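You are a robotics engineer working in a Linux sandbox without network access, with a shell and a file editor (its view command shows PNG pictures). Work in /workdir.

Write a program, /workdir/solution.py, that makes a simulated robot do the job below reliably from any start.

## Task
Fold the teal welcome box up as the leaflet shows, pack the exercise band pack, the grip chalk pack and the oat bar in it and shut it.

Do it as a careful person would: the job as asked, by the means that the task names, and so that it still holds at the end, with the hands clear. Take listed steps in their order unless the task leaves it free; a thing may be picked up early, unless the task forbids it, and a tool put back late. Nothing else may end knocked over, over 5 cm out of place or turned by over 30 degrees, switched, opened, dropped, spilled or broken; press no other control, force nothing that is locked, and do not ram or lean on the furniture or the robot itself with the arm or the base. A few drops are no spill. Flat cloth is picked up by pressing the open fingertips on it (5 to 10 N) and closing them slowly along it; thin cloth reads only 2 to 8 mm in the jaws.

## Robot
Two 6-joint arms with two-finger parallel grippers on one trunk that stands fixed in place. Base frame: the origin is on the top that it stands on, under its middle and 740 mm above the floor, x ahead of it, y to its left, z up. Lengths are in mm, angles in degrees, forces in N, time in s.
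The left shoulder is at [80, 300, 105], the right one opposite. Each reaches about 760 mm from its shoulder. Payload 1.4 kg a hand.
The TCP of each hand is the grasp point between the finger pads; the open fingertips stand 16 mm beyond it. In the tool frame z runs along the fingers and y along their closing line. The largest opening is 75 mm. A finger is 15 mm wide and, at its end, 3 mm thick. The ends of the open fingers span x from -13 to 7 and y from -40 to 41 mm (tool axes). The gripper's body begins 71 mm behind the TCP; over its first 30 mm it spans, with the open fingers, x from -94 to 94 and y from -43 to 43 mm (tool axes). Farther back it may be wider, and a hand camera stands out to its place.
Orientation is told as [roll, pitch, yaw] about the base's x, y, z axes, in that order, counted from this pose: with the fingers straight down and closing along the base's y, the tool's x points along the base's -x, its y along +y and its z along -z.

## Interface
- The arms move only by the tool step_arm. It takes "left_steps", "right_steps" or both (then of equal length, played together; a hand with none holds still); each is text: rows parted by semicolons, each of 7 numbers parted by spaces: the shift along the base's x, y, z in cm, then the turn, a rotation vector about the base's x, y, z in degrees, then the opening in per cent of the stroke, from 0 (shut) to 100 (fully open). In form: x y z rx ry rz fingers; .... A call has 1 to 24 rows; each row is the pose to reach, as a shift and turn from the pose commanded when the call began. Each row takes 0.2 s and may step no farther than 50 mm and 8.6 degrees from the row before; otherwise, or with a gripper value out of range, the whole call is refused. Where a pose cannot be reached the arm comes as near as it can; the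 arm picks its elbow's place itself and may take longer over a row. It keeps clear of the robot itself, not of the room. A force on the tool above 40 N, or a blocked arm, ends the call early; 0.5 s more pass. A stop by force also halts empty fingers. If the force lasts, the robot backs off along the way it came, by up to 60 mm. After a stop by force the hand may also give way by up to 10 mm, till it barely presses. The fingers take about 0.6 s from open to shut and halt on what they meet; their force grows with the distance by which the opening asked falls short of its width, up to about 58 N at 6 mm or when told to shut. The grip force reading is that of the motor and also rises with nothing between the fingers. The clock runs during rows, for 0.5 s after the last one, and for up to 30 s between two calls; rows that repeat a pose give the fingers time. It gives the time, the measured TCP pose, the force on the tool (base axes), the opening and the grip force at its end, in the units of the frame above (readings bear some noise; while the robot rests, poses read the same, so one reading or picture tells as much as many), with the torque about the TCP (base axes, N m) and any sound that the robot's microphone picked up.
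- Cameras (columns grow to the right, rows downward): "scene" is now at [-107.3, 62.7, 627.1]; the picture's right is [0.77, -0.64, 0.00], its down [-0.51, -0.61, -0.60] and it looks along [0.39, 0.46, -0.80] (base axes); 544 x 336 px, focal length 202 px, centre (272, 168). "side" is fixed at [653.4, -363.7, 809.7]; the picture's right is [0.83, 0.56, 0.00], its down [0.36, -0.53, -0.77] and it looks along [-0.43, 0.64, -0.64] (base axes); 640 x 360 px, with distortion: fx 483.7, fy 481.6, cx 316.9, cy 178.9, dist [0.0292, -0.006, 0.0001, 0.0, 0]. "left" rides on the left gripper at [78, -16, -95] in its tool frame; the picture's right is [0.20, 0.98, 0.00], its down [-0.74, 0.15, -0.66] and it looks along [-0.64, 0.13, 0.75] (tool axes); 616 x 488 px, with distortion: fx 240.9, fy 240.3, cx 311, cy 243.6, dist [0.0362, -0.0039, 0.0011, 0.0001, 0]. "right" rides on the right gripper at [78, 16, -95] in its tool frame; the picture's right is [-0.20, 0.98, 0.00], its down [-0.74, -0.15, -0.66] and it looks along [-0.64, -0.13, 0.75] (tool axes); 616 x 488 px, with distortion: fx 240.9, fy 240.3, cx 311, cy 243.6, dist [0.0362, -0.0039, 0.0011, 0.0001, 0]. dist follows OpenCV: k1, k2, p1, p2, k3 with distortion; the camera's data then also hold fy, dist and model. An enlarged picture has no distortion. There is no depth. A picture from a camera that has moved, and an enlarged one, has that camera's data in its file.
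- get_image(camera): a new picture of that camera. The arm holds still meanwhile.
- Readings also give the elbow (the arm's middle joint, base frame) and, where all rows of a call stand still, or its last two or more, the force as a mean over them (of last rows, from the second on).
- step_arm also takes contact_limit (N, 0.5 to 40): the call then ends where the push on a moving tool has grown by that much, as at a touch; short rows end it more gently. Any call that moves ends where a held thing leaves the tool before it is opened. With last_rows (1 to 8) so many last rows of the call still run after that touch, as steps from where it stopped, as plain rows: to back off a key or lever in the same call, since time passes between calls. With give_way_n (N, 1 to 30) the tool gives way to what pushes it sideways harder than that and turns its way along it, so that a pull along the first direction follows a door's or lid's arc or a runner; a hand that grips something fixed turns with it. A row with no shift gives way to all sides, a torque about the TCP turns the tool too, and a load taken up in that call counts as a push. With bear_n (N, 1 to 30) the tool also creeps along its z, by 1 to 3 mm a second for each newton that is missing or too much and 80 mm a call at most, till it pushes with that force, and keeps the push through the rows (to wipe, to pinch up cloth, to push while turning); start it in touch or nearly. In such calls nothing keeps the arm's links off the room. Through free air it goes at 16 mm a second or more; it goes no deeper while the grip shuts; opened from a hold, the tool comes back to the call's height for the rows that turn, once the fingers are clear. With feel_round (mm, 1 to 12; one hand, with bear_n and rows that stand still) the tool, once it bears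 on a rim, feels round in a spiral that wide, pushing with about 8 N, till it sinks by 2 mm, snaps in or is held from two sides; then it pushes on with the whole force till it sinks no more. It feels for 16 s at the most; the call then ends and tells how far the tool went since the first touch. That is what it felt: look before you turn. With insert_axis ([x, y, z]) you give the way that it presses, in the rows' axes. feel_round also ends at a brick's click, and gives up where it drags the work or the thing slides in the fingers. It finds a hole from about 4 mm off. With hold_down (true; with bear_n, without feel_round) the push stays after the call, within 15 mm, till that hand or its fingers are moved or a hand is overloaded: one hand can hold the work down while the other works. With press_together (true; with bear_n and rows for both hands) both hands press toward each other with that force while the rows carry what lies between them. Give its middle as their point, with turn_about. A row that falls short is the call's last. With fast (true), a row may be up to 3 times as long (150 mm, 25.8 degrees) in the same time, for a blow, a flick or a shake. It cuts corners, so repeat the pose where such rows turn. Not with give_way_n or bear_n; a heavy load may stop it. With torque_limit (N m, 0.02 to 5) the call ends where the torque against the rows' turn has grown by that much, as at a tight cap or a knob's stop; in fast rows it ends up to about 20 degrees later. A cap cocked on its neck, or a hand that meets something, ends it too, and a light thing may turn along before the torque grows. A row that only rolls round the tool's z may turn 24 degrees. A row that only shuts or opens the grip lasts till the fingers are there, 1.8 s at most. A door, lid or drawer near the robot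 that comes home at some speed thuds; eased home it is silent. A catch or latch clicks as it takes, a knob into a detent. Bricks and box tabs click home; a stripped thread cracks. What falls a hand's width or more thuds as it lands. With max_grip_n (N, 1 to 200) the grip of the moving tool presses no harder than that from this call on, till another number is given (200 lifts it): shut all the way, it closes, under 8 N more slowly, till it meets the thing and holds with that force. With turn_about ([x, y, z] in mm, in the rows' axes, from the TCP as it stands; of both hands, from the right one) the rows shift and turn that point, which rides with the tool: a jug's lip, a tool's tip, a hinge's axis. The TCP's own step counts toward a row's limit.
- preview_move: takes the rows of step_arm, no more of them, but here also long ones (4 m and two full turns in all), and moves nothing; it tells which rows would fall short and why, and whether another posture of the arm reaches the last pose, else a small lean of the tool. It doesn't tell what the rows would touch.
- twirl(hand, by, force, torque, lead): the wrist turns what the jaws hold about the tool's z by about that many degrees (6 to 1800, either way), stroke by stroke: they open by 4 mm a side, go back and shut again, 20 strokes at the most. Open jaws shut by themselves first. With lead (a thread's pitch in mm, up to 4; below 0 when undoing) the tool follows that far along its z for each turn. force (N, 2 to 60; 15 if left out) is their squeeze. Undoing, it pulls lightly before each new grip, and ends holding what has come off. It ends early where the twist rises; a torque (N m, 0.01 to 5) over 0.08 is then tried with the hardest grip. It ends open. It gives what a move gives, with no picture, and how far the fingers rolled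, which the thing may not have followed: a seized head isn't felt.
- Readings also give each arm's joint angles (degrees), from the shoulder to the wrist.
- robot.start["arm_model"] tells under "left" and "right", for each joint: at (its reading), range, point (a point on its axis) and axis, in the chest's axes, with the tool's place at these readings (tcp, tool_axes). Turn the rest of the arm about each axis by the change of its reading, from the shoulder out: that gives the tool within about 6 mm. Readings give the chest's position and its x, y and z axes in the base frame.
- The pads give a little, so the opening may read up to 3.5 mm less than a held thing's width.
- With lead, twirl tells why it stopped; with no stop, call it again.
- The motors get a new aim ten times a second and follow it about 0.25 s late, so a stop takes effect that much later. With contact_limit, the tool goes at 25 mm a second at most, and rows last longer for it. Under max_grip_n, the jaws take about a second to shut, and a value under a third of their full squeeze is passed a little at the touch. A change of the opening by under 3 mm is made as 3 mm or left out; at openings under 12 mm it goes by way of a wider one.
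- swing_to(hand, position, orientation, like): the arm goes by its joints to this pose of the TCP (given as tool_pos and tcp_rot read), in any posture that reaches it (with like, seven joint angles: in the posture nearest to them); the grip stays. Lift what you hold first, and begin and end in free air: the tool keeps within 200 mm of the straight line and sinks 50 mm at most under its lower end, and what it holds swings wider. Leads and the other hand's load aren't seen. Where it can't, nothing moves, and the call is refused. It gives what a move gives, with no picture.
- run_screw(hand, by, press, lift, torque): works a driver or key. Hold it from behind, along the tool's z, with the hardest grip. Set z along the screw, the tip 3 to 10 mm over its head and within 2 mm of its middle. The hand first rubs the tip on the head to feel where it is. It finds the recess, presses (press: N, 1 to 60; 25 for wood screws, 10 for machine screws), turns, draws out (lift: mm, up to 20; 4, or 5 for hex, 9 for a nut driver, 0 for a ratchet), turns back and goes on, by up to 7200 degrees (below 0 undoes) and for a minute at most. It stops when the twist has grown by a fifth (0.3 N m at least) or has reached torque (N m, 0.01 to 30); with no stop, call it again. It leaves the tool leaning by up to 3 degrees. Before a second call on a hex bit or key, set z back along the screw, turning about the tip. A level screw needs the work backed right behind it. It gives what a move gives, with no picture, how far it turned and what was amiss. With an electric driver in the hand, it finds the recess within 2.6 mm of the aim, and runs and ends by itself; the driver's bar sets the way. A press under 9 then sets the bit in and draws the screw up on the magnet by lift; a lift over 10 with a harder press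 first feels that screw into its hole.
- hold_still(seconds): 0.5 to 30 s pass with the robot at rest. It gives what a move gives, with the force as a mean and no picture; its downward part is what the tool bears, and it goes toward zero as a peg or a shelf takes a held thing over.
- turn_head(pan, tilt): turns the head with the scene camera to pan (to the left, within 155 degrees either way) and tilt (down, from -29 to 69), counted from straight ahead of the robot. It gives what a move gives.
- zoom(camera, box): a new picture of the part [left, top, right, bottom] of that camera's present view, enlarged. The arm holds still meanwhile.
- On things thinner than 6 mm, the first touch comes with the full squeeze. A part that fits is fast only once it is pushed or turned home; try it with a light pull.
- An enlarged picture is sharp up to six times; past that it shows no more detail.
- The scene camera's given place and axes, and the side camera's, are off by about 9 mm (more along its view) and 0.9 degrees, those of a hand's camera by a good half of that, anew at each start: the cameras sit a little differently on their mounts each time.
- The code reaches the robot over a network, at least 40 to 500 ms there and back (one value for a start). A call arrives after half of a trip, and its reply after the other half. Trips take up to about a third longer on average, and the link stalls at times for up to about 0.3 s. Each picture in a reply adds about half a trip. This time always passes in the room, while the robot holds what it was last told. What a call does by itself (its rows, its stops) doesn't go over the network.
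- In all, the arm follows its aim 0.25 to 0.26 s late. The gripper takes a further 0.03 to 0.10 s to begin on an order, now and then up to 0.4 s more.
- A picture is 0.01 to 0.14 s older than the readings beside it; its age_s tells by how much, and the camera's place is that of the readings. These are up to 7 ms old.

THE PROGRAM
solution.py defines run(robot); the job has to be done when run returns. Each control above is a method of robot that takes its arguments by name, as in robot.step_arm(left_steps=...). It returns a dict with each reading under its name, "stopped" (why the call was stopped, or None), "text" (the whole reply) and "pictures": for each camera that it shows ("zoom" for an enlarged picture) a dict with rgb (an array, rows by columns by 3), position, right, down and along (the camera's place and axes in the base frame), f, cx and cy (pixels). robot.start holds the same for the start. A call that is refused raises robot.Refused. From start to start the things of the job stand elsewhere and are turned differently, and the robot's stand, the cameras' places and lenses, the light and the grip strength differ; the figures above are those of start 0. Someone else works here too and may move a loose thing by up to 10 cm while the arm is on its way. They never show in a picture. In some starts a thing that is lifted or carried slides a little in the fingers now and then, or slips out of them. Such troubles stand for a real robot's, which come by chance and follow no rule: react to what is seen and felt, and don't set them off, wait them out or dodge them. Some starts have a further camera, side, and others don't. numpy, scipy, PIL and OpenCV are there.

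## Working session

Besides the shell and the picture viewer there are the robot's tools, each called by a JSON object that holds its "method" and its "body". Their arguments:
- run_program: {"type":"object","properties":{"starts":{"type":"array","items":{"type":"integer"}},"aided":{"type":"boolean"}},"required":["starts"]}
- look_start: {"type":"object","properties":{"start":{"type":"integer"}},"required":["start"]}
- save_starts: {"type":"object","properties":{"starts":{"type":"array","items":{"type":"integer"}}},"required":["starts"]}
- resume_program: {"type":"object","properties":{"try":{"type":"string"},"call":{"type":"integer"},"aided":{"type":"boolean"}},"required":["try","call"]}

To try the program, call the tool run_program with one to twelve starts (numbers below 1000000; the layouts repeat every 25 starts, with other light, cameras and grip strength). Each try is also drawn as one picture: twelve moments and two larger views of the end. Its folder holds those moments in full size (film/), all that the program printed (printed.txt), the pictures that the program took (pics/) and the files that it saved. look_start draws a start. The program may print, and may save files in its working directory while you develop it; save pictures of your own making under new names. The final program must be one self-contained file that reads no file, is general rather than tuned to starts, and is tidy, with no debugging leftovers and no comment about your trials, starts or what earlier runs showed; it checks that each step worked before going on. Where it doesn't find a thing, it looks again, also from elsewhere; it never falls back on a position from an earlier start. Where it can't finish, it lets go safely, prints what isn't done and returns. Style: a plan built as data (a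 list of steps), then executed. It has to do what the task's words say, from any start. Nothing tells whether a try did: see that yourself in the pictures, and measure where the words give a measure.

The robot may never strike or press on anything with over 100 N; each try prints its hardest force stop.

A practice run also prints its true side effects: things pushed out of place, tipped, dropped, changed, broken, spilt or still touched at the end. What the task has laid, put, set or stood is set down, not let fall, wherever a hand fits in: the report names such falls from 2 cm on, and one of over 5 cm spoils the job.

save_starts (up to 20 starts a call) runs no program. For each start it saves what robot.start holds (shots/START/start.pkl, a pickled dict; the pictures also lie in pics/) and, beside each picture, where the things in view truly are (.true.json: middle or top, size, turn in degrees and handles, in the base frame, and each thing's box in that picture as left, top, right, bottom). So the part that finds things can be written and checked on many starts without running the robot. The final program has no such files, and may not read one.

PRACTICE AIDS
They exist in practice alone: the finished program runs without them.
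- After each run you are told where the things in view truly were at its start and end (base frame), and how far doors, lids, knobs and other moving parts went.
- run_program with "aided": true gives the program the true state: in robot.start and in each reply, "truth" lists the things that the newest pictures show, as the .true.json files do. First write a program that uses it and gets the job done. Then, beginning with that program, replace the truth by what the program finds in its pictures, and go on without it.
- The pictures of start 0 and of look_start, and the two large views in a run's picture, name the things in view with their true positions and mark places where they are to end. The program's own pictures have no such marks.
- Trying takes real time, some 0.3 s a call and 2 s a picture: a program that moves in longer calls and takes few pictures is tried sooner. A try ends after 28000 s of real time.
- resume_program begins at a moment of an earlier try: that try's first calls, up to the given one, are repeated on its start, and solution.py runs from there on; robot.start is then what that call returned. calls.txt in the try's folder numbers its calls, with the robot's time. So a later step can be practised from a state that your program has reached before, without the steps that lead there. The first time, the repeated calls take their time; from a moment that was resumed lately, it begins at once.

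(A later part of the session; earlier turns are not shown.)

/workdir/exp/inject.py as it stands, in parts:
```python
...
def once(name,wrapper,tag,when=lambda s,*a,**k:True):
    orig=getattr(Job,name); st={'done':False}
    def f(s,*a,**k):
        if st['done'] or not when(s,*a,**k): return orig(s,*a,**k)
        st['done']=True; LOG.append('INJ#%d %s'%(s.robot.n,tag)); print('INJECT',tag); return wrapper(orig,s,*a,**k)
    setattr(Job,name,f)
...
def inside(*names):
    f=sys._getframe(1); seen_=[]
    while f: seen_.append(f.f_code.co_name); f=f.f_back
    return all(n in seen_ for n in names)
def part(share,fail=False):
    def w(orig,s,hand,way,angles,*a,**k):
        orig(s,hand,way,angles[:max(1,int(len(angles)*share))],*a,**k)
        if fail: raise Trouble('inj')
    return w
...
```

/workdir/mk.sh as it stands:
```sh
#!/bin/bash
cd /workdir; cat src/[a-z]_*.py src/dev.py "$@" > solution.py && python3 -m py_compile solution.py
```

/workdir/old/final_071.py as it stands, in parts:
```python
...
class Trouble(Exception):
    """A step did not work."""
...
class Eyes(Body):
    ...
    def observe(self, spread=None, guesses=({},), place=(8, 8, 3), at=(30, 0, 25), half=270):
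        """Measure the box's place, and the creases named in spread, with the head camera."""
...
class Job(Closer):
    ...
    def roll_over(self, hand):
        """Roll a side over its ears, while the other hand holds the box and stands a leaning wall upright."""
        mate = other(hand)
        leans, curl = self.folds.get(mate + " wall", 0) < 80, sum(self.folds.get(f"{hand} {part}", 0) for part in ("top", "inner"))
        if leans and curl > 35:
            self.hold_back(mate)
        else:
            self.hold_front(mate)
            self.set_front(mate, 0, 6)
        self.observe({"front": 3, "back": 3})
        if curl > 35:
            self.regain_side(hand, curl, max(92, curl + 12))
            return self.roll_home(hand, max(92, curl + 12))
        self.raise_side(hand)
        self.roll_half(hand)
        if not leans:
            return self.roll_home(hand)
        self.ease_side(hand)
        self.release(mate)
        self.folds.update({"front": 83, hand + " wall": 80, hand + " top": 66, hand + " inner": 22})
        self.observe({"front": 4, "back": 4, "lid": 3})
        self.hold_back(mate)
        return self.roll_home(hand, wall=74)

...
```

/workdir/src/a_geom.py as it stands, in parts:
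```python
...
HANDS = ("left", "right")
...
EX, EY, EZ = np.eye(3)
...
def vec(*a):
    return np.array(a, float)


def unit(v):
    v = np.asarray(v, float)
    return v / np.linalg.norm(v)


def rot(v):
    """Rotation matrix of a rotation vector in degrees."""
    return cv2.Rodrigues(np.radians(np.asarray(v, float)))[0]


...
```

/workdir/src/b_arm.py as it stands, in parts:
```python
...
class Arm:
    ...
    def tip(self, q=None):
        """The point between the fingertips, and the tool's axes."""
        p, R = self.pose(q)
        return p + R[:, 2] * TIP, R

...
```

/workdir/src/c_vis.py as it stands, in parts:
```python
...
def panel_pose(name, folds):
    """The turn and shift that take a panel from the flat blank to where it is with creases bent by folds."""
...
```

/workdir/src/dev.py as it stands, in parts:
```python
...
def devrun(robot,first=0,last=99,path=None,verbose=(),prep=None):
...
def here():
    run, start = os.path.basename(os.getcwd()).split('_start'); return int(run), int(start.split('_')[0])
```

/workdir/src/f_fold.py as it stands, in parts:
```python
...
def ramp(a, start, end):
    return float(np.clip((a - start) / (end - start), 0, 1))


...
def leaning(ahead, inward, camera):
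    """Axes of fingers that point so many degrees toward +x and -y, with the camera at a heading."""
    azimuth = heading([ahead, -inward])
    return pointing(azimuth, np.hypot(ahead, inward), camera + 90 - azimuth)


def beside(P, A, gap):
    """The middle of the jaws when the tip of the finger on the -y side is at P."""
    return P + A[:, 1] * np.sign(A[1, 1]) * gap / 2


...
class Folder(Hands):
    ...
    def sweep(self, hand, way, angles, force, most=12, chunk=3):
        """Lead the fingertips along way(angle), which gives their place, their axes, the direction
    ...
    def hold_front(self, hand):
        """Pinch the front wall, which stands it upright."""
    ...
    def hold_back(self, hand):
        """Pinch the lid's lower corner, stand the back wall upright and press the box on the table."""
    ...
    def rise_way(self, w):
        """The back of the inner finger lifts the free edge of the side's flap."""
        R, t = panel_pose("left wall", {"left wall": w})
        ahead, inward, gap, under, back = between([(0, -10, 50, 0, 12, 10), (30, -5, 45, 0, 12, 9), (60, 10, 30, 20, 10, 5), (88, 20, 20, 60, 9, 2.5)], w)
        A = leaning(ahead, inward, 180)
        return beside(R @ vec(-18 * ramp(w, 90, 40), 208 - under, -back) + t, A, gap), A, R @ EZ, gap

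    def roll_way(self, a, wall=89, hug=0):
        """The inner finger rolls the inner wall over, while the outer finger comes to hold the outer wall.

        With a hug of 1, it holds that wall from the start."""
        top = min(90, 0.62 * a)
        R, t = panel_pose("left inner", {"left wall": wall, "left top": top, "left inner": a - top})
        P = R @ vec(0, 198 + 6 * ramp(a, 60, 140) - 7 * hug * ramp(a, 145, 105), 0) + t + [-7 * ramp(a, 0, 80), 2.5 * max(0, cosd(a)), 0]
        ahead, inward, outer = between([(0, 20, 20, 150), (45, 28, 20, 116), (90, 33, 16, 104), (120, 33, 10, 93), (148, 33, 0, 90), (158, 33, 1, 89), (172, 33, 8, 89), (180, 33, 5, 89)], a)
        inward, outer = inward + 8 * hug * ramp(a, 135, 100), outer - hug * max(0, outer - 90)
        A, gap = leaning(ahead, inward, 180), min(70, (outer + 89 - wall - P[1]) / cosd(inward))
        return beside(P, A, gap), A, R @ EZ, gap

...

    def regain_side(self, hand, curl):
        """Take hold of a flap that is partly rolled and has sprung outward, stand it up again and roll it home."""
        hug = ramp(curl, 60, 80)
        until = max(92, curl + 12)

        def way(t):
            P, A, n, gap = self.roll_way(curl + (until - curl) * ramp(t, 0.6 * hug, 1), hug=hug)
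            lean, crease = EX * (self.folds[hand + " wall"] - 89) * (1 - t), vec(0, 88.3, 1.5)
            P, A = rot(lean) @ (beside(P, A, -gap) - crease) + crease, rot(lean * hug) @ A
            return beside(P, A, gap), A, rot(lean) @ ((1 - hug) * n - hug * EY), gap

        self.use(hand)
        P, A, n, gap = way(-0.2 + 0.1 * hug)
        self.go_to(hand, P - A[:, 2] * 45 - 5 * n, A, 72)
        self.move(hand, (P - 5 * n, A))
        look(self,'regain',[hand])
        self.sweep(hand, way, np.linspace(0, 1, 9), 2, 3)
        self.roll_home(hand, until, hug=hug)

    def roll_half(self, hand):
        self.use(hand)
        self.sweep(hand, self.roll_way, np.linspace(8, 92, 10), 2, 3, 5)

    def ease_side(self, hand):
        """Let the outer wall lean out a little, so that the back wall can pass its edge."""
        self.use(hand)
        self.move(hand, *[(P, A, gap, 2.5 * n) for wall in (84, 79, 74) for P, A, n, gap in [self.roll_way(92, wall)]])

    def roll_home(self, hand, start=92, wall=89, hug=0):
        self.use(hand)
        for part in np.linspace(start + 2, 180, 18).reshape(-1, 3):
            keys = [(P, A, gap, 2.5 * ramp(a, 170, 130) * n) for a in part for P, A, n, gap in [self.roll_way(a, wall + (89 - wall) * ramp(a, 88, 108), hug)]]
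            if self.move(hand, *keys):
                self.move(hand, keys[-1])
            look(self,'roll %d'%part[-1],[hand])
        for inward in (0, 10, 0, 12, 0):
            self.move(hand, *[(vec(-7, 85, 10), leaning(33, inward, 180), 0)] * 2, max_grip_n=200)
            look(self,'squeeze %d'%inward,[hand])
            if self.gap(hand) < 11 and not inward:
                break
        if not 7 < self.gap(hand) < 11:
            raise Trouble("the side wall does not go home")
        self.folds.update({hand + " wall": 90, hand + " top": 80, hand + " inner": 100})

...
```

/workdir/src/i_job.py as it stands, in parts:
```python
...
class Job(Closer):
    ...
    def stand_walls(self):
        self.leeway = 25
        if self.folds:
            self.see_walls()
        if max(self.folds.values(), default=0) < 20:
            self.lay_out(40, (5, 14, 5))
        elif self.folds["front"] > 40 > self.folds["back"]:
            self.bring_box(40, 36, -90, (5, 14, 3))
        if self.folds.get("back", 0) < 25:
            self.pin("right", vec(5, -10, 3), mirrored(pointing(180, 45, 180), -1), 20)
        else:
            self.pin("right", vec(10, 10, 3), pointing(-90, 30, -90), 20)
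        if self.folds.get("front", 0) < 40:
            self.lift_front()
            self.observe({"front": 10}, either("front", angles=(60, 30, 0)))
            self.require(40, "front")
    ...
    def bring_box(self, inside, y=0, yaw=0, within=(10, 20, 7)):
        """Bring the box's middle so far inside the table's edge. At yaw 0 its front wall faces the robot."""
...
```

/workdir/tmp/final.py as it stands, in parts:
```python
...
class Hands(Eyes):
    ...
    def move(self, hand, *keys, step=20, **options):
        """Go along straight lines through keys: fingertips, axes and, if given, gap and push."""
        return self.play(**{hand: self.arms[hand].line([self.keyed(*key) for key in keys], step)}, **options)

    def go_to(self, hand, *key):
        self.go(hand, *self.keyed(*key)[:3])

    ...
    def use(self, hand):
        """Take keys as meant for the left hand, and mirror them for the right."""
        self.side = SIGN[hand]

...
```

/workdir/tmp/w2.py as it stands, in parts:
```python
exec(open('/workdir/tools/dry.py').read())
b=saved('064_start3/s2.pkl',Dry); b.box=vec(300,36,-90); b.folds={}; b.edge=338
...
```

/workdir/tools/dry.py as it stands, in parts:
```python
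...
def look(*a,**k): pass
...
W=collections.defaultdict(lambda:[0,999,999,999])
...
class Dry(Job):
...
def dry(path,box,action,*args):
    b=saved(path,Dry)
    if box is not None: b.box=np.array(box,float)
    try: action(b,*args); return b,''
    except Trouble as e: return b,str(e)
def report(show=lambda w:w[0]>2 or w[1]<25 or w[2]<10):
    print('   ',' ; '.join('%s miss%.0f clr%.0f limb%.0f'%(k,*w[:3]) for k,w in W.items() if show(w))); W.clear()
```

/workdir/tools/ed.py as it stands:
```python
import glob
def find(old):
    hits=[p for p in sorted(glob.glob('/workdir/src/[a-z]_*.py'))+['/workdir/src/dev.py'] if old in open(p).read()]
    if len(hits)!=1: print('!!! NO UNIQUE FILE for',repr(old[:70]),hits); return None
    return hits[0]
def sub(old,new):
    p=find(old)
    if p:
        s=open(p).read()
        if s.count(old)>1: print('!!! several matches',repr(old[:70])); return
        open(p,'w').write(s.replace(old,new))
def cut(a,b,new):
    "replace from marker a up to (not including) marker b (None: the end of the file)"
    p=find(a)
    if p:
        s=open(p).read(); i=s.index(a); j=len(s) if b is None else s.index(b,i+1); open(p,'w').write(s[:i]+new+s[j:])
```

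```bash
cd /workdir && cp -r src old/src_073 && cat > tmp/edit1.py <<'EOF'
from ed import *
sub("""        inward, outer = inward + 8 * hug * ramp(a, 135, 100), outer - hug * max(0, outer - 90)
""","""        if hug:
            inward, outer = inward + 22 * ramp(a, 135, 90), min(outer, 90)
""")
sub("""def roll_way(self, a, wall=89, hug=0):""","""def roll_way(self, a, wall=89, hug=False):""")
sub("With a hug of 1, it holds that wall from the start.","With hug, it holds that wall from the start.")
sub("def roll_home(self, hand, start=92, wall=89, hug=0):","def roll_home(self, hand, start=92, wall=89, hug=False):")
cut("    def regain_side(self, hand, curl):","    def roll_half(self, hand):",'''    def regain_side(self, hand, curl):
        """Take hold of a flap that is partly rolled and has sprung outward, stand it up again and roll it home.

        The outer finger pushes it up if it is curled too far for the inner one."""
        start, hug = self.folds[hand + " wall"], curl > 66

        def by_inner(w):
            P, A, n, gap = self.roll_way(curl + (92 - curl) * ramp(w, start, 89))
            lean, crease = rot(EX * (w - 89)), vec(0, 88.3, 1.5)
            return beside(lean @ (beside(P, A, -gap) - crease) + crease, A, gap), A, lean @ n, gap

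        def by_outer(w):
            R, t = panel_pose("left wall", {"left wall": w})
            A = rot(EX * 0.42 * (w - 89)) @ leaning(33, 44, 180)
            return beside(R @ vec(-7, 128, 0) + t, A, -73), A, R @ EZ, 73

        self.use(hand)
        way = by_outer if hug else by_inner
        P, A, n, _ = way(start - 8)
        self.go_to(hand, P - A[:, 2] * 45 - 5 * n, A, 73)
        self.move(hand, (P - 5 * n, A))
        look(self,'regain',[hand])
        self.sweep(hand, way, np.linspace(start, 89, 9), 1.2, 4)
        self.roll_home(hand, curl if hug else 92, hug=hug)

''')
sub("self.bring_box(40, 36, -90, (5, 14, 3))","self.bring_box(40, 36, -90, (6, 35, 4))")
EOF
./py tmp/edit1.py; cat > tmp/d1.py <<'EOF'
exec(open('/workdir/tools/dry.py').read())
for s in (53,54,56):
  for hand in HANDS:
    for box in ((255,0,0),(268,0,0),(280,15,5),(258,-15,-5)):
      for wall,top,inner in ((50,52,26),(38,56,26),(52,51,60),(50,45,15)):
        def act(b):
            b.folds.update({'front':84,'back':80,hand+' wall':wall,hand+' top':top,hand+' inner':inner})
            if hand=='right': b.folds.update({'left wall':90,'left top':85,'left inner':95,'front':90,'back':90}); b.hold_front('left'); 
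            else: b.hold_back('right')
            b.regain_side(hand,top+inner)
        b,msg=dry('073_start%d/s5.pkl'%s,box,act)
        if 'jaws' in msg or 'home' in msg: msg=msg
        print(s,hand,box,wall,top+inner,msg,end=' '); report()
  break
EOF
cat tools/off.py; ./py tmp/d1.py 2>&1 | cut -c1-260
```

```text
import pickle,sys,glob
src=''.join(open(f).read() for f in sorted(glob.glob('/workdir/src/[a-z]_*.py'))+['/workdir/src/dev.py'])
exec(src)
class Fake: pass
def fake(n=0):
    r=Fake(); r.start=pickle.load(open(f'/workdir/shots/{n}/start.pkl','rb')); b=Hands(r); b.box=vec(236,0,0); return b
def F(**k):
    d={}
    for n,v in k.items():
        n=n.replace('_',' ')
        if n in PANELS: d[n]=v
        else: d['left '+n]=d['right '+n]=v
    return d
def saved(path,cls=None):
    r=Fake(); r.start={}; r.Refused=Exception; return restore(cls or Hands,r,'/workdir/runs/'+path)
import json
from PIL import Image
def loadpic(b,png):
    c=json.load(open(png[:-4]+'.json')); c={k:(np.array(v) if isinstance(v,list) else v) for k,v in c.items()}; c['rgb']=np.array(Image.open(png).convert('RGB'))
    return placed(c,*b.head_camera(c))
def overlay(cam,box,folds,balls=np.zeros((0,4)),s=2):
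    im=cv2.resize(cam['rgb'],None,fx=s,fy=s,interpolation=cv2.INTER_CUBIC); v=in_box(cam,box)
    for u in project(v,rim_points(folds,seen_rims(v,folds,balls))[0]): cv2.circle(im,tuple(np.round(u*s-.5).astype(int)),1,(255,0,0),-1)
    return im
def tipfor(name,folds,point,lean):
    R,t=panel_pose(name,folds); n=R@EZ; A=pointing(*lean)
    return R@vec(*point,0)+t-n*(6.5*abs(n@A[:,0])+3*abs(n@A[:,1]))
def rooms(b,hand,q,grip,folds,skip=18):
    p,R=b.arms[hand].tip(q); H=hand_points(hand,grip*.75); H=H[H[:,2]<-skip]; W=H@R.T+p
    EDGE=338; on=np.where(W[:,0]<EDGE+3,W[:,2],np.hypot(W[:,0]-EDGE,np.maximum(W[:,2],0))).min()
    P=(W-[*b.box[:2],0])@rot_z(b.box[2]); best=(1e9,'',0)
    for name in PANELS:
        R,t=panel_pose(name,folds); Q=(P-t)@R; u,v=np.clip(Q[:,:2]*2+600.5,0,1199).astype(int).T
        d=np.hypot(OUTSIDE[name][v,u]+np.maximum(np.abs(Q[:,:2]).max(1)-300,0),Q[:,2]-1.5)-1.5; i=d.argmin()
        if d[i]<best[0]: best=(d[i],name,H[i])
    own,limbs=b.arms[hand].spheres(q); d=card_room((np.vstack([own[-2:],limbs[-4:]])[:,:3]-[*b.box[:2],0])@rot_z(b.box[2]),folds)-36
    if d<best[0]: best=(d,'ARM',(0,0,0))
    return best,on
def span(b,hand,key,foldlist,cont=False,skip=18):
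    p,R,g,_=b.keyed(*key); a=b.arms[hand]; q,m=a.solve(p,R) if cont else a.reach(p,R); a.aim=q
    rs=[rooms(b,hand,q,g or 0,f,skip) for f in foldlist]
    print(hand[0],np.round(key[0]).astype(int),'q',np.round(q).astype(int),'MISS%.0f'%m if m>1 else '','clr%.0f'%b.clearance(hand,q),'T%.0f'%rs[0][1],
      ' '.join('%.0f%s'%(r[0][0],'(%s@%d,%d,%d)'%(''.join(w[:2] for w in r[0][1].split()),*r[0][2]) if r[0][0]<8 else '') for r in rs))
def handpic(b,png,hand='left'):
    c=json.load(open(png[:-4]+'.json')); c={k:(np.array(v) if isinstance(v,list) else v) for k,v in c.items()}; c['rgb']=np.array(Image.open(png).convert('RGB'))
    a=b.arms[hand]; A=cam_axes(c); u,_,vt=np.linalg.svd(A@a.mount[1].T); R=u@vt; p=c['position']-R@a.mount[0]
    q,m=a.reach(p+R[:,2]*TIP,R); t0,R0=a.chain(q)[:2]; t1,R1=a.pose(q)
    R=R1@R0.T@R; p=p+t1-t0
    return placed(c,p+R@(a.mount[0]+a.err[:3]),R@rot(a.err[3:6])@a.mount[1])
53 left (255, 0, 0) 50 78 the lid is not in the jaws     hold_back<act:r miss0 clr21 limb92
53 left (255, 0, 0) 38 82 the lid is not in the jaws     hold_back<act:r miss0 clr21 limb92
53 left (255, 0, 0) 52 111 the lid is not in the jaws     hold_back<act:r miss0 clr21 limb92
53 left (255, 0, 0) 50 60 the lid is not in the jaws     hold_back<act:r miss0 clr21 limb92
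53 left (268, 0, 0) 50 78 the lid is not in the jaws     hold_back<act:r miss0 clr23 limb92
53 left (268, 0, 0) 38 82 the lid is not in the jaws     hold_back<act:r miss0 clr23 limb92
53 left (268, 0, 0) 52 111 the lid is not in the jaws     hold_back<act:r miss0 clr23 limb92
53 left (268, 0, 0) 50 60 the lid is not in the jaws     hold_back<act:r miss0 clr23 limb92
53 left (280, 15, 5) 50 78 the lid is not in the jaws     
53 left (280, 15, 5) 38 82 the lid is not in the jaws     
53 left (280, 15, 5) 52 111 the lid is not in the jaws     
53 left (280, 15, 5) 50 60 the lid is not in the jaws     
53 left (258, -15, -5) 50 78 the lid is not in the jaws     hold_back<act:r miss0 clr19 limb89
53 left (258, -15, -5) 38 82 the lid is not in the jaws     hold_back<act:r miss0 clr19 limb89
53 left (258, -15, -5) 52 111 the lid is not in the jaws     hold_back<act:r miss0 clr19 limb89
53 left (258, -15, -5) 50 60 the lid is not in the jaws     hold_back<act:r miss0 clr19 limb89
53 right (255, 0, 0) 50 78 the front wall is not in the jaws     
53 right (255, 0, 0) 38 82 the front wall is not in the jaws     
53 right (255, 0, 0) 52 111 the front wall is not in the jaws     
53 right (255, 0, 0) 50 60 the front wall is not in the jaws     
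53 right (268, 0, 0) 50 78 the front wall is not in the jaws     hold_front<act:l miss0 clr23 limb42
53 right (268, 0, 0) 38 82 the front wall is not in the jaws     hold_front<act:l miss0 clr23 limb42
53 right (268, 0, 0) 52 111 the front wall is not in the jaws     hold_front<act:l miss0 clr23 limb42
53 right (268, 0, 0) 50 60 the front wall is not in the jaws     hold_front<act:l miss0 clr23 limb42
53 right (280, 15, 5) 50 78 the front wall is not in the jaws     
53 right (280, 15, 5) 38 82 the front wall is not in the jaws     
53 right (280, 15, 5) 52 111 the front wall is not in the jaws     
53 right (280, 15, 5) 50 60 the front wall is not in the jaws     
53 right (258, -15, -5) 50 78 the front wall is not in the jaws     hold_front<act:l miss0 clr23 limb39
53 right (258, -15, -5) 38 82 the front wall is not in the jaws     hold_front<act:l miss0 clr23 limb39
53 right (258, -15, -5) 52 111 the front wall is not in the jaws     hold_front<act:l miss0 clr23 limb39
53 right (258, -15, -5) 50 60 the front wall is not in the jaws     hold_front<act:l miss0 clr23 limb39
```

```bash
cd /workdir && cat > tmp/d1.py <<'EOF'
exec(open('/workdir/tools/dry.py').read())
Dry.gap=lambda s,h: 2.4
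for s in (53,56):
  for hand in HANDS:
    for box in ((255,0,0),(268,0,0),(280,15,5),(258,-15,-5)):
      for wall,top,inner in ((50,52,26),(38,56,26),(52,51,60),(50,45,15)):
        def act(b):
            b.folds.update({'front':84,'back':80,hand+' wall':wall,hand+' top':top,hand+' inner':inner})
            if hand=='right': b.folds.update({'left wall':90,'left top':85,'left inner':95,'front':90,'back':90}); b.hold_front('left'); 
            else: b.hold_back('right')
            W.clear()
            b.regain_side(hand,top+inner)
        b,msg=dry('073_start%d/s5.pkl'%s,box,act)
        if 'home' in msg: msg=''
        print(s,hand,box,wall,top+inner,msg,end=' '); report()
  break
EOF
./py tmp/d1.py 2>&1 | sed 's/<regain_side//g; s/<act//g' | cut -c1-220
```

```text
53 left (255, 0, 0) 50 78      regain_side:l miss2 clr14 limb103
53 left (255, 0, 0) 38 82 the left arm does not reach [218. 149.  60.]     
53 left (255, 0, 0) 52 111      regain_side:l miss2 clr14 limb103
53 left (255, 0, 0) 50 60      regain_side:l miss0 clr20 limb65
53 left (268, 0, 0) 50 78      regain_side:l miss1 clr14 limb102
53 left (268, 0, 0) 38 82      regain_side:l miss3 clr12 limb102
53 left (268, 0, 0) 52 111      regain_side:l miss0 clr14 limb102
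53 left (268, 0, 0) 50 60      regain_side:l miss0 clr22 limb65
53 left (280, 15, 5) 50 78      regain_side:l miss2 clr14 limb103
53 left (280, 15, 5) 38 82 the left arm does not reach [231. 161.  60.]     
53 left (280, 15, 5) 52 111      regain_side:l miss2 clr14 limb103
53 left (280, 15, 5) 50 60      regain_side:l miss0 clr21 limb66
53 left (258, -15, -5) 50 78      regain_side:l miss0 clr21 limb101
53 left (258, -15, -5) 38 82      regain_side:l miss1 clr14 limb101
53 left (258, -15, -5) 52 111      regain_side:l miss0 clr24 limb101
53 left (258, -15, -5) 50 60      regain_side:l miss0 clr17 limb64
53 right (255, 0, 0) 50 78      regain_side:r miss2 clr14 limb98 ; roll_home:r miss0 clr10 limb52
53 right (255, 0, 0) 38 82 the right arm does not reach [ 218. -149.   60.]     
53 right (255, 0, 0) 52 111      regain_side:r miss2 clr14 limb98 ; roll_home:r miss0 clr9 limb52
53 right (255, 0, 0) 50 60      regain_side:r miss0 clr18 limb60 ; roll_home:r miss0 clr10 limb52
53 right (268, 0, 0) 50 78      regain_side:r miss1 clr14 limb98 ; roll_home:r miss0 clr12 limb50
53 right (268, 0, 0) 38 82      regain_side:r miss3 clr12 limb98 ; roll_home:r miss0 clr11 limb50
53 right (268, 0, 0) 52 111      regain_side:r miss0 clr14 limb98 ; roll_home:r miss0 clr11 limb50
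53 right (268, 0, 0) 50 60      regain_side:r miss0 clr20 limb59 ; roll_home:r miss0 clr12 limb50
53 right (280, 15, 5) 50 78      regain_side:r miss0 clr18 limb97 ; roll_home:r miss0 clr15 limb46
53 right (280, 15, 5) 38 82      regain_side:r miss0 clr19 limb97 ; roll_home:r miss0 clr14 limb46
53 right (280, 15, 5) 52 111      regain_side:r miss0 clr18 limb97 ; roll_home:r miss0 clr13 limb46
53 right (280, 15, 5) 50 60      regain_side:r miss0 clr15 limb59 ; roll_home:r miss0 clr14 limb46
53 right (258, -15, -5) 50 78      regain_side:r miss4 clr14 limb99 ; roll_home:r miss0 clr12 limb55
53 right (258, -15, -5) 38 82 the right arm does not reach [ 209. -161.   60.]     
53 right (258, -15, -5) 52 111      regain_side:r miss4 clr14 limb99 ; roll_home:r miss0 clr10 limb55
53 right (258, -15, -5) 50 60      regain_side:r miss0 clr16 limb61 ; roll_home:r miss0 clr11 limb55
```

```bash
cd /workdir && cat > tmp/d2.py <<'EOF'
exec(open('/workdir/tools/dry.py').read())
def geom(w,top,inner,slope,lean0,ahead=33,h=128):
    R,t=panel_pose("left wall",{"left wall":w}); A=rot(EX*slope*(w-89))@leaning(ahead,lean0,180)
    Q=R@vec(-7,h,0)+t; M=beside(Q,A,-73); P=beside(M,A,-73)
    f={"left wall":w,"left top":top,"left inner":inner}
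    Ri,ti=panel_pose("left inner",f); E=Ri@vec(0,208,0)+ti; n=Ri@EZ
    d=unit(A[1:,2]); nn=vec(d[1],-d[0]); nn*=np.sign(nn[1])
    T=R@vec(0,149,0)+t
    return 'w%d tip(%.0f,%.0f) edge(%.0f,%.0f) off-panel %.0f along %.0f edge-clr %.0f top-clr %.0f'%(w,*P[1:],*E[1:],-(P-E)@n,(P-E)@(Ri@EY),(P[1:]-E[1:])@nn,(T[1:]-Q[1:])@nn)
for slope,lean0 in ((0.42,44),(0.3,44),(0.25,46)):
  for top,inner in ((50,17),(54,25),(52,60)):
    print(slope,lean0,top+inner)
    for w in (42,50,65,78,89): print('   ',geom(w,top,inner,slope,lean0))
EOF
./py tmp/d2.py
```

```text
0.42 44 67
    w42 tip(85,90) edge(115,100) off-panel -31 along 1 edge-clr 2 top-clr 7
    w50 tip(78,92) edge(101,102) off-panel -25 along 1 edge-clr 0 top-clr 9
    w65 tip(63,93) edge(74,102) off-panel -15 along 1 edge-clr -1 top-clr 12
    w78 tip(49,92) edge(52,96) off-panel -5 along 0 edge-clr -2 top-clr 14
    w89 tip(37,89) edge(35,88) off-panel 2 along -2 edge-clr -1 top-clr 16
0.42 44 79
    w42 tip(85,90) edge(104,95) off-panel -19 along 5 edge-clr 2 top-clr 7
    w50 tip(78,92) edge(91,96) off-panel -13 along 5 edge-clr 2 top-clr 9
    w65 tip(63,93) edge(66,93) off-panel -2 along 3 edge-clr 2 top-clr 12
    w78 tip(49,92) edge(46,86) off-panel 7 along -1 edge-clr 3 top-clr 14
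    w89 tip(37,89) edge(30,76) off-panel 14 along -4 edge-clr 5 top-clr 16
0.42 44 112
    w42 tip(85,90) edge(82,73) off-panel 17 along 5 edge-clr 15 top-clr 7
    w50 tip(78,92) edge(72,71) off-panel 21 along 2 edge-clr 17 top-clr 9
    w65 tip(63,93) edge(55,64) off-panel 29 along -6 edge-clr 21 top-clr 12
    w78 tip(49,92) edge(42,55) off-panel 35 along -14 edge-clr 25 top-clr 14
    w89 tip(37,89) edge(32,45) off-panel 39 along -20 edge-clr 29 top-clr 16
0.3 44 67
    w42 tip(79,86) edge(115,100) off-panel -38 along -1 edge-clr 4 top-clr 5
    w50 tip(73,89) edge(101,102) off-panel -31 along 1 edge-clr 2 top-clr 7
    w65 tip(60,91) edge(74,102) off-panel -18 along 2 edge-clr -1 top-clr 11
    w78 tip(48,91) edge(52,96) off-panel -7 along 0 edge-clr -2 top-clr 14
    w89 tip(37,89) edge(35,88) off-panel 2 along -2 edge-clr -1 top-clr 16
0.3 44 79
    w42 tip(79,86) edge(104,95) off-panel -26 along 5 edge-clr 4 top-clr 5
    w50 tip(73,89) edge(91,96) off-panel -19 along 5 edge-clr 2 top-clr 7
    w65 tip(60,91) edge(66,93) off-panel -6 along 4 edge-clr 1 top-clr 11
    w78 tip(48,91) edge(46,86) off-panel 5 along 0 edge-clr 3 top-clr 14
    w89 tip(37,89) edge(30,76) off-panel 14 along -4 edge-clr 5 top-clr 16
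0.3 44 112
    w42 tip(79,86) edge(82,73) off-panel 11 along 9 edge-clr 14 top-clr 5
    w50 tip(73,89) edge(72,71) off-panel 17 along 5 edge-clr 15 top-clr 7
    w65 tip(60,91) edge(55,64) off-panel 27 along -3 edge-clr 19 top-clr 11
    w78 tip(48,91) edge(42,55) off-panel 34 along -12 edge-clr 24 top-clr 14
    w89 tip(37,89) edge(32,45) off-panel 39 along -20 edge-clr 29 top-clr 16
0.25 46 67
    w42 tip(79,86) edge(115,100) off-panel -39 along -1 edge-clr 4 top-clr 5
    w50 tip(73,88) edge(101,102) off-panel -31 along 0 edge-clr 2 top-clr 7
    w65 tip(61,91) edge(74,102) off-panel -17 along 1 edge-clr -1 top-clr 11
    w78 tip(49,92) edge(52,96) off-panel -5 along -0 edge-clr -2 top-clr 14
    w89 tip(39,91) edge(35,88) off-panel 5 along -3 edge-clr -0 top-clr 16
0.25 46 79
    w42 tip(79,86) edge(104,95) off-panel -26 along 5 edge-clr 3 top-clr 5
    w50 tip(73,88) edge(91,96) off-panel -19 along 5 edge-clr 2 top-clr 7
    w65 tip(61,91) edge(66,93) off-panel -5 along 3 edge-clr 1 top-clr 11
    w78 tip(49,92) edge(46,86) off-panel 7 along -1 edge-clr 3 top-clr 14
    w89 tip(39,91) edge(30,76) off-panel 16 along -6 edge-clr 6 top-clr 16
0.25 46 112
    w42 tip(79,86) edge(82,73) off-panel 10 along 9 edge-clr 14 top-clr 5
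    w50 tip(73,88) edge(72,71) off-panel 17 along 5 edge-clr 15 top-clr 7
    w65 tip(61,91) edge(55,64) off-panel 27 along -4 edge-clr 20 top-clr 11
    w78 tip(49,92) edge(42,55) off-panel 35 along -14 edge-clr 25 top-clr 14
    w89 tip(39,91) edge(32,45) off-panel 40 along -23 edge-clr 31 top-clr 16
```

```bash
cd /workdir && cat > tmp/edit2.py <<'EOF'
from ed import *
sub("inward, outer = inward + 22 * ramp(a, 135, 90), min(outer, 90)","inward, outer = inward + 11 * ramp(a, 140, 105), min(outer, 90)")
cut("    def regain_side(self, hand, curl):","    def roll_half(self, hand):",'''    def regain_side(self, hand, curl):
        """Take hold of a flap that is partly rolled and has sprung outward, stand it up again and roll it home.

        A well curled flap would slip off the inner finger, so it is hugged and curled further first."""
        hug = curl > 66
        until = max(106, curl + 8) if hug else 92

        def way(t):
            P, A, n, gap = self.roll_way(curl + (until - curl) * ramp(t, 0, 1 - 0.55 * hug), hug=hug)
            lean, crease = EX * (self.folds[hand + " wall"] - 89) * (1 - t), vec(0, 88.3, 1.5)
            P, A = rot(lean) @ (beside(P, A, -gap) - crease) + crease, rot(0.9 * lean * hug) @ A
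            return beside(P, A, gap), A, rot(lean) @ (-EY if hug else n), gap

        self.use(hand)
        P, A, n, gap = way(-0.1 if hug else -0.2)
        self.go_to(hand, P - A[:, 2] * (35 if hug else 45) - 5 * n, A, 72)
        self.move(hand, (P - 5 * n, A))
        look(self,'regain',[hand])
        self.sweep(hand, way, np.linspace(0, 1, 12), 0.5 if hug else 2, 3)
        self.roll_home(hand, until, hug=hug)

''')
EOF
./py tmp/edit2.py; ./py tmp/d1.py 2>&1 | sed 's/<regain_side//g; s/<act//g' | cut -c1-220
```

```text
53 left (255, 0, 0) 50 78      regain_side:l miss1 clr14 limb64
53 left (255, 0, 0) 38 82 the left arm does not reach [233. 161.  52.]     
  tight swing left -0.915419509133752 [np.float64(67.97820192470768), np.float64(21.223691351769837)] 15
53 left (255, 0, 0) 52 111      regain_side:l miss0 clr14 limb59
53 left (255, 0, 0) 50 60      regain_side:l miss0 clr21 limb65
53 left (268, 0, 0) 50 78      regain_side:l miss0 clr14 limb64
53 left (268, 0, 0) 38 82 the left arm does not reach [246. 161.  52.]     
  tight swing left -0.8720244795328789 [np.float64(67.97820192470768), np.float64(21.224243463559304)] 15
53 left (268, 0, 0) 52 111      regain_side:l miss0 clr21 limb58
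53 left (268, 0, 0) 50 60      regain_side:l miss0 clr22 limb65
53 left (280, 15, 5) 50 78      regain_side:l miss2 clr14 limb64
53 left (280, 15, 5) 38 82 the left arm does not reach [244. 173.  52.]     
  tight swing left -0.935296429828071 [np.float64(67.97820192470768), np.float64(21.22380984737201)] 15
53 left (280, 15, 5) 52 111      regain_side:l miss0 clr14 limb59
53 left (280, 15, 5) 50 60      regain_side:l miss0 clr21 limb66
53 left (258, -15, -5) 50 78      regain_side:l miss0 clr19 limb63
53 left (258, -15, -5) 38 82      regain_side:l miss2 clr14 limb63
53 left (258, -15, -5) 52 111      regain_side:l miss0 clr15 limb57
53 left (258, -15, -5) 50 60      regain_side:l miss0 clr17 limb64
53 right (255, 0, 0) 50 78      regain_side:r miss1 clr14 limb60 ; roll_home:r miss0 clr9 limb52
53 right (255, 0, 0) 38 82 the right arm does not reach [ 233. -161.   52.]     
  tight swing right -0.9228970513832131 [np.float64(67.956641148111), np.float64(21.219325332028838)] 13.894600969008152
53 right (255, 0, 0) 52 111      regain_side:r miss0 clr14 limb54 ; roll_home:r miss0 clr9 limb52
53 right (255, 0, 0) 50 60      regain_side:r miss0 clr18 limb60 ; roll_home:r miss0 clr10 limb52
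53 right (268, 0, 0) 50 78      regain_side:r miss0 clr14 limb60 ; roll_home:r miss0 clr11 limb50
53 right (268, 0, 0) 38 82 the right arm does not reach [ 246. -161.   52.]     
  tight swing right -0.8650447966661545 [np.float64(67.956641148111), np.float64(21.212222073908485)] 13.894600969008152
53 right (268, 0, 0) 52 111      regain_side:r miss0 clr21 limb53 ; roll_home:r miss0 clr11 limb50
53 right (268, 0, 0) 50 60      regain_side:r miss0 clr20 limb59 ; roll_home:r miss0 clr12 limb50
53 right (280, 15, 5) 50 78      regain_side:r miss0 clr19 limb59 ; roll_home:r miss0 clr14 limb46
53 right (280, 15, 5) 38 82      regain_side:r miss0 clr18 limb59 ; roll_home:r miss0 clr14 limb46
53 right (280, 15, 5) 52 111      regain_side:r miss0 clr19 limb51 ; roll_home:r miss0 clr13 limb46
53 right (280, 15, 5) 50 60      regain_side:r miss0 clr15 limb59 ; roll_home:r miss0 clr14 limb46
53 right (258, -15, -5) 50 78      regain_side:r miss4 clr14 limb61 ; roll_home:r miss0 clr11 limb55
53 right (258, -15, -5) 38 82 the right arm does not reach [ 222. -173.   52.]     
  tight swing right -2.1033417838877924 [np.float64(67.956641148111), np.float64(22.456466622240193)] 12.832714606132441
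53 right (258, -15, -5) 52 111      regain_side:r miss2 clr14 limb56 ; roll_home:r miss0 clr10 limb55
53 right (258, -15, -5) 50 60      regain_side:r miss0 clr16 limb61 ; roll_home:r miss0 clr11 limb55
```

```bash
cd /workdir && cat > tmp/edit3.py <<'EOF'
from ed import *
sub("rot(0.9 * lean * hug) @ A","rot(np.maximum(lean, -36) * hug) @ A")
sub("""        self.observe({"front": 3, "back": 3})
        if curl > 35:
            return self.regain_side(hand, curl)
""","""        if curl > 35:
            self.observe({"front": 3, "back": 3, hand + " wall": 8})
            return self.regain_side(hand, curl)
        self.observe({"front": 3, "back": 3})
""")
EOF
./py tmp/edit3.py; ./py tmp/d1.py 2>&1 | sed 's/<regain_side//g; s/<act//g' | grep -v "^53.* 50 60" | cut -c1-150 | grep "reach\|38 82"
cat > exp/inject2.py <<'EOF'
def mid_roll(until):
    def w(orig,s,hand,start=92,wall=89,hug=0):
        s.use(hand)
        for p in np.linspace(start+2,until,12).reshape(-1,3):
            s.move(hand,*[(P,A,gap,2.5*ramp(a,170,130)*n) for a in p for P,A,n,gap in [s.roll_way(a,wall+(89-wall)*ramp(a,88,108))]])
        raise Trouble('inj')
    return w
def faults(i):
    if i in (3,7): once('sweep',part(0.6 if i==7 else 0.8),'front short',lambda s,h,*a,**k:inside('bend_wall') and h=='left')
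    for hand,u in zip(HANDS,((130,145),(140,155),(135,165),(145,135),(150,140),(140,150),(160,130),(125,172))[i%8]):
        once('roll_home',mid_roll(u),'%s roll%d'%(hand,u),lambda s,h,*a,hand=hand,**k:h==hand)
def run(robot):
    global ATTEMPTS
    ATTEMPTS=3
    faults(here()[1]-52)
    devrun(robot,last=7)
EOF
./mk.sh exp/inject.py exp/inject2.py
```

```text
53 left (255, 0, 0) 38 82      regain_side:l miss1 clr8 limb64
53 left (268, 0, 0) 38 82      regain_side:l miss0 clr14 limb64
53 left (280, 15, 5) 38 82      regain_side:l miss1 clr11 limb64
53 left (258, -15, -5) 38 82      regain_side:l miss0 clr15 limb63
53 right (255, 0, 0) 38 82      regain_side:r miss1 clr9 limb60 ; roll_home:r miss0 clr9 limb52
53 right (268, 0, 0) 38 82      regain_side:r miss0 clr14 limb60 ; roll_home:r miss0 clr11 limb50
53 right (280, 15, 5) 38 82      regain_side:r miss0 clr19 limb59 ; roll_home:r miss0 clr14 limb46
53 right (258, -15, -5) 38 82      regain_side:r miss3 clr7 limb61 ; roll_home:r miss0 clr11 limb55
```

{"method": "run_program", "body": {"starts": [52,53,54,55,56,57,58,59], "aided": true}}

```text
start 52: the program ran to its end; ended at 1082 s after 449 calls; force stops 0; side effects: none; picture: runs/074_start52/film.png
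truly, at the start (base frame, mm): teal welcome box middle [234.0, 227.0, 2.0], turned 75.0 degrees; exercise band pack middle [53.0, 546.0, 17.0], turned 121.0 degrees; teal welcome box inside top [230.0, 228.0, 3.0], turned 75.0 degrees; grip chalk pack middle [133.0, 587.0, 17.0], turned 117.0 degrees; oat bar middle [209.0, 626.0, 16.0], turned 114.0 degrees; teal welcome box right front ear middle [341.0, 310.0, 2.0], turned to -0.0 degrees (shut 90.0, open 0.0); teal welcome box front wall middle [314.0, 205.0, 2.0], turned to 0.0 degrees (shut 90.0, open 0.0); teal welcome box right outer wall middle [265.0, 340.0, 2.0], turned to -0.0 degrees (shut 90.0, open 0.0); teal welcome box right wall top middle [274.0, 372.0, 2.0], turned to 0.0 degrees (shut 90.0, open 0.0); teal welcome box right inner wall middle [282.0, 402.0, 2.0], turned to 0.0 degrees (shut 90.0, open 0.0); teal welcome box right back ear middle [184.0, 353.0, 2.0], turned to 0.0 degrees (shut 90.0, open 0.0); teal welcome box left front ear middle [284.0, 101.0, 2.0], turned to -0.0 degrees (shut 90.0, open 0.0); teal welcome box back wall middle [154.0, 249.0, 2.0], turned to -0.0 degrees (shut 90.0, open 0.0); teal welcome box left outer wall middle [203.0, 114.0, 2.0], turned to -0.0 degrees (shut 90.0, open 0.0); teal welcome box left wall top middle [194.0, 82.0, 2.0], turned to 0.0 degrees (shut 90.0, open 0.0); teal welcome box right lid wing middle [101.0, 365.0, 2.0], turned to 0.0 degrees (shut 90.0, open 0.0)
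truly, at the end (base frame, mm): teal welcome box middle [270.0, 2.0, 2.0], turned -88.0 degrees; exercise band pack middle [53.0, 546.0, 17.0], turned 121.0 degrees; teal welcome box inside top [274.0, 2.0, 3.0], turned -88.0 degrees; grip chalk pack middle [133.0, 587.0, 17.0], turned 117.0 degrees; oat bar middle [209.0, 626.0, 16.0], turned 114.0 degrees; teal welcome box left lid wing middle [322.0, 102.0, 113.0], turned to 0.2 degrees (shut 90.0, open 0.0); teal welcome box left wall top middle [267.0, 87.0, 60.0], turned to 88.6 degrees (shut 90.0, open 0.0); teal welcome box right wall top middle [272.0, -84.0, 60.0], turned to 90.6 degrees (shut 90.0, open 0.0); teal welcome box left outer wall middle [267.0, 90.0, 31.0], turned to 89.5 degrees (shut 90.0, open 0.0); teal welcome box right outer wall middle [273.0, -87.0, 31.0], turned to 89.5 degrees (shut 90.0, open 0.0); teal welcome box right front ear middle [243.0, -84.0, 29.0], turned to 89.5 degrees (shut 90.0, open 0.0); teal welcome box right lid wing middle [328.0, -95.0, 113.0], turned to 0.4 degrees (shut 90.0, open 0.0); teal welcome box left front ear middle [237.0, 86.0, 29.0], turned to 89.5 degrees (shut 90.0, open 0.0); teal welcome box left inner wall middle [267.0, 83.0, 31.0], turned to 90.7 degrees (shut 90.0, open 0.0); teal welcome box right inner wall middle [272.0, -80.0, 31.0], turned to 88.7 degrees (shut 90.0, open 0.0); teal welcome box left back ear middle [298.0, 88.0, 29.0], turned to 89.5 degrees (shut 90.0, open 0.0)
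truly, parts that move: teal welcome box right front ear turns from 90 (shut) to 0 (open) degrees: -0 at the start, -7.8 to 158.7 on the way, 89.5 at the end; teal welcome box front wall turns from 90 (shut) to 0 (open) degrees: 0 at the start, 0 to 140.2 on the way, 90.7 at the end; teal welcome box right outer wall turns from 90 (shut) to 0 (open) degrees: -0 at the start, -0 to 90.5 on the way, 89.5 at the end; teal welcome box right wall top turns from 90 (shut) to 0 (open) degrees: 0 at the start, 0 to 98.5 on the way, 90.6 at the end; teal welcome box right inner wall turns from 90 (shut) to 0 (open) degrees: 0 at the start, 0 to 106.7 on the way, 88.7 at the end; teal welcome box right back ear turns from 90 (shut) to 0 (open) degrees: 0 at the start, 0 to 157.3 on the way, 89.5 at the end; teal welcome box left front ear turns from 90 (shut) to 0 (open) degrees: -0 at the start, -7.8 to 153.6 on the way, 89.5 at the end; teal welcome box back wall turns from 90 (shut) to 0 (open) degrees: -0 at the start, -0.1 to 133.8 on the way, 89.4 at the end
                                                                                                                                                                                                                                                                                                                                                                                                                                                                                                                                                                                                                                                                                                                                                                                                                                                                                                                                                                                                                                                                                                                                                                                                                                                                                                                                                                                 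                                                                                                                                                                                                                                                                                                                                                                                                                                                                                                                                                                                                                                                                                                                                                                                                                                                                                                                                 
INJ#292 left roll130 | retry#297 inj | INJ#385 right roll145 | retry#390 inj
box 270,2,2 y2 t0 bw?=89 fw?=91 lbe=90 lfe=90 liw=91 low=90 lwt=89 rbe?=90 rfe=90 riw=89 row=90 rwt=91 exerc [ 53. 546.  17.] y121 t0 grip  [133. 587.  17.] y117 t0 oat b [209. 626.  16.] y114 t0

start 53: the program ran to its end; ended at 1071 s after 441 calls; force stops 0; side effects: none; picture: runs/074_start53/film.png
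truly, at the start (base frame, mm): teal welcome box middle [229.0, 235.0, 2.0], turned 101.0 degrees; exercise band pack middle [30.0, 503.0, 17.0], turned 116.0 degrees; teal welcome box inside top [225.0, 234.0, 3.0], turned 101.0 degrees; grip chalk pack middle [113.0, 537.0, 17.0], turned 112.0 degrees; oat bar middle [192.0, 569.0, 16.0], turned 109.0 degrees; teal welcome box front wall middle [310.0, 251.0, 2.0], turned to 0.0 degrees (shut 90.0, open 0.0); teal welcome box right front ear middle [288.0, 358.0, 2.0], turned to -0.0 degrees (shut 90.0, open 0.0); teal welcome box left front ear middle [330.0, 144.0, 2.0], turned to -0.0 degrees (shut 90.0, open 0.0); teal welcome box right outer wall middle [206.0, 351.0, 2.0], turned to -0.0 degrees (shut 90.0, open 0.0); teal welcome box right wall top middle [200.0, 382.0, 2.0], turned to 0.0 degrees (shut 90.0, open 0.0); teal welcome box left outer wall middle [252.0, 120.0, 2.0], turned to -0.0 degrees (shut 90.0, open 0.0); teal welcome box right inner wall middle [194.0, 413.0, 2.0], turned to 0.0 degrees (shut 90.0, open 0.0); teal welcome box left wall top middle [258.0, 88.0, 2.0], turned to 0.0 degrees (shut 90.0, open 0.0); teal welcome box back wall middle [148.0, 219.0, 2.0], turned to -0.0 degrees (shut 90.0, open 0.0); teal welcome box left inner wall middle [264.0, 57.0, 2.0], turned to 0.0 degrees (shut 90.0, open 0.0); teal welcome box right back ear middle [128.0, 326.0, 2.0], turned to 0.0 degrees (shut 90.0, open 0.0)
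truly, at the end (base frame, mm): teal welcome box middle [270.0, -2.0, 2.0], turned -90.0 degrees; exercise band pack middle [30.0, 503.0, 17.0], turned 116.0 degrees; teal welcome box inside top [274.0, -2.0, 3.0], turned -90.0 degrees; grip chalk pack middle [113.0, 537.0, 17.0], turned 112.0 degrees; oat bar middle [192.0, 569.0, 16.0], turned 109.0 degrees; welcome box board middle [118.0, 539.0, 4.0], turned 112.0 degrees; teal welcome box right wall top middle [270.0, -87.0, 60.0], turned to 88.7 degrees (shut 90.0, open 0.0); teal welcome box right front ear middle [240.0, -87.0, 29.0], turned to 89.7 degrees (shut 90.0, open 0.0); teal welcome box right outer wall middle [270.0, -91.0, 31.0], turned to 89.5 degrees (shut 90.0, open 0.0); teal welcome box right lid wing middle [325.0, -100.0, 113.0], turned to 0.1 degrees (shut 90.0, open 0.0); teal welcome box left wall top middle [270.0, 83.0, 60.0], turned to 88.3 degrees (shut 90.0, open 0.0); teal welcome box left outer wall middle [270.0, 86.0, 31.0], turned to 89.5 degrees (shut 90.0, open 0.0); teal welcome box left front ear middle [239.0, 83.0, 29.0], turned to 89.5 degrees (shut 90.0, open 0.0); teal welcome box left lid wing middle [324.0, 96.0, 113.0], turned to 0.2 degrees (shut 90.0, open 0.0); teal welcome box right inner wall middle [270.0, -84.0, 31.0], turned to 90.7 degrees (shut 90.0, open 0.0); teal welcome box right back ear middle [301.0, -87.0, 29.0], turned to 89.7 degrees (shut 90.0, open 0.0)
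truly, parts that move: teal welcome box front wall turns from 90 (shut) to 0 (open) degrees: 0 at the start, 0 to 140.7 on the way, 90 at the end; teal welcome box right front ear turns from 90 (shut) to 0 (open) degrees: -0 at the start, -8.8 to 157.9 on the way, 89.7 at the end; teal welcome box left front ear turns from 90 (shut) to 0 (open) degrees: -0 at the start, -8.8 to 156.5 on the way, 89.5 at the end; teal welcome box right outer wall turns from 90 (shut) to 0 (open) degrees: -0 at the start, -0 to 90.5 on the way, 89.5 at the end; teal welcome box right wall top turns from 90 (shut) to 0 (open) degrees: 0 at the start, 0 to 98.2 on the way, 88.7 at the end; teal welcome box left outer wall turns from 90 (shut) to 0 (open) degrees: -0 at the start, -0.4 to 90.6 on the way, 89.5 at the end; teal welcome box right inner wall turns from 90 (shut) to 0 (open) degrees: 0 at the start, 0 to 108 on the way, 90.7 at the end; teal welcome box left wall top turns from 90 (shut) to 0 (open) degrees: 0 at the start, 0 to 96.4 on the way, 88.3 at the end
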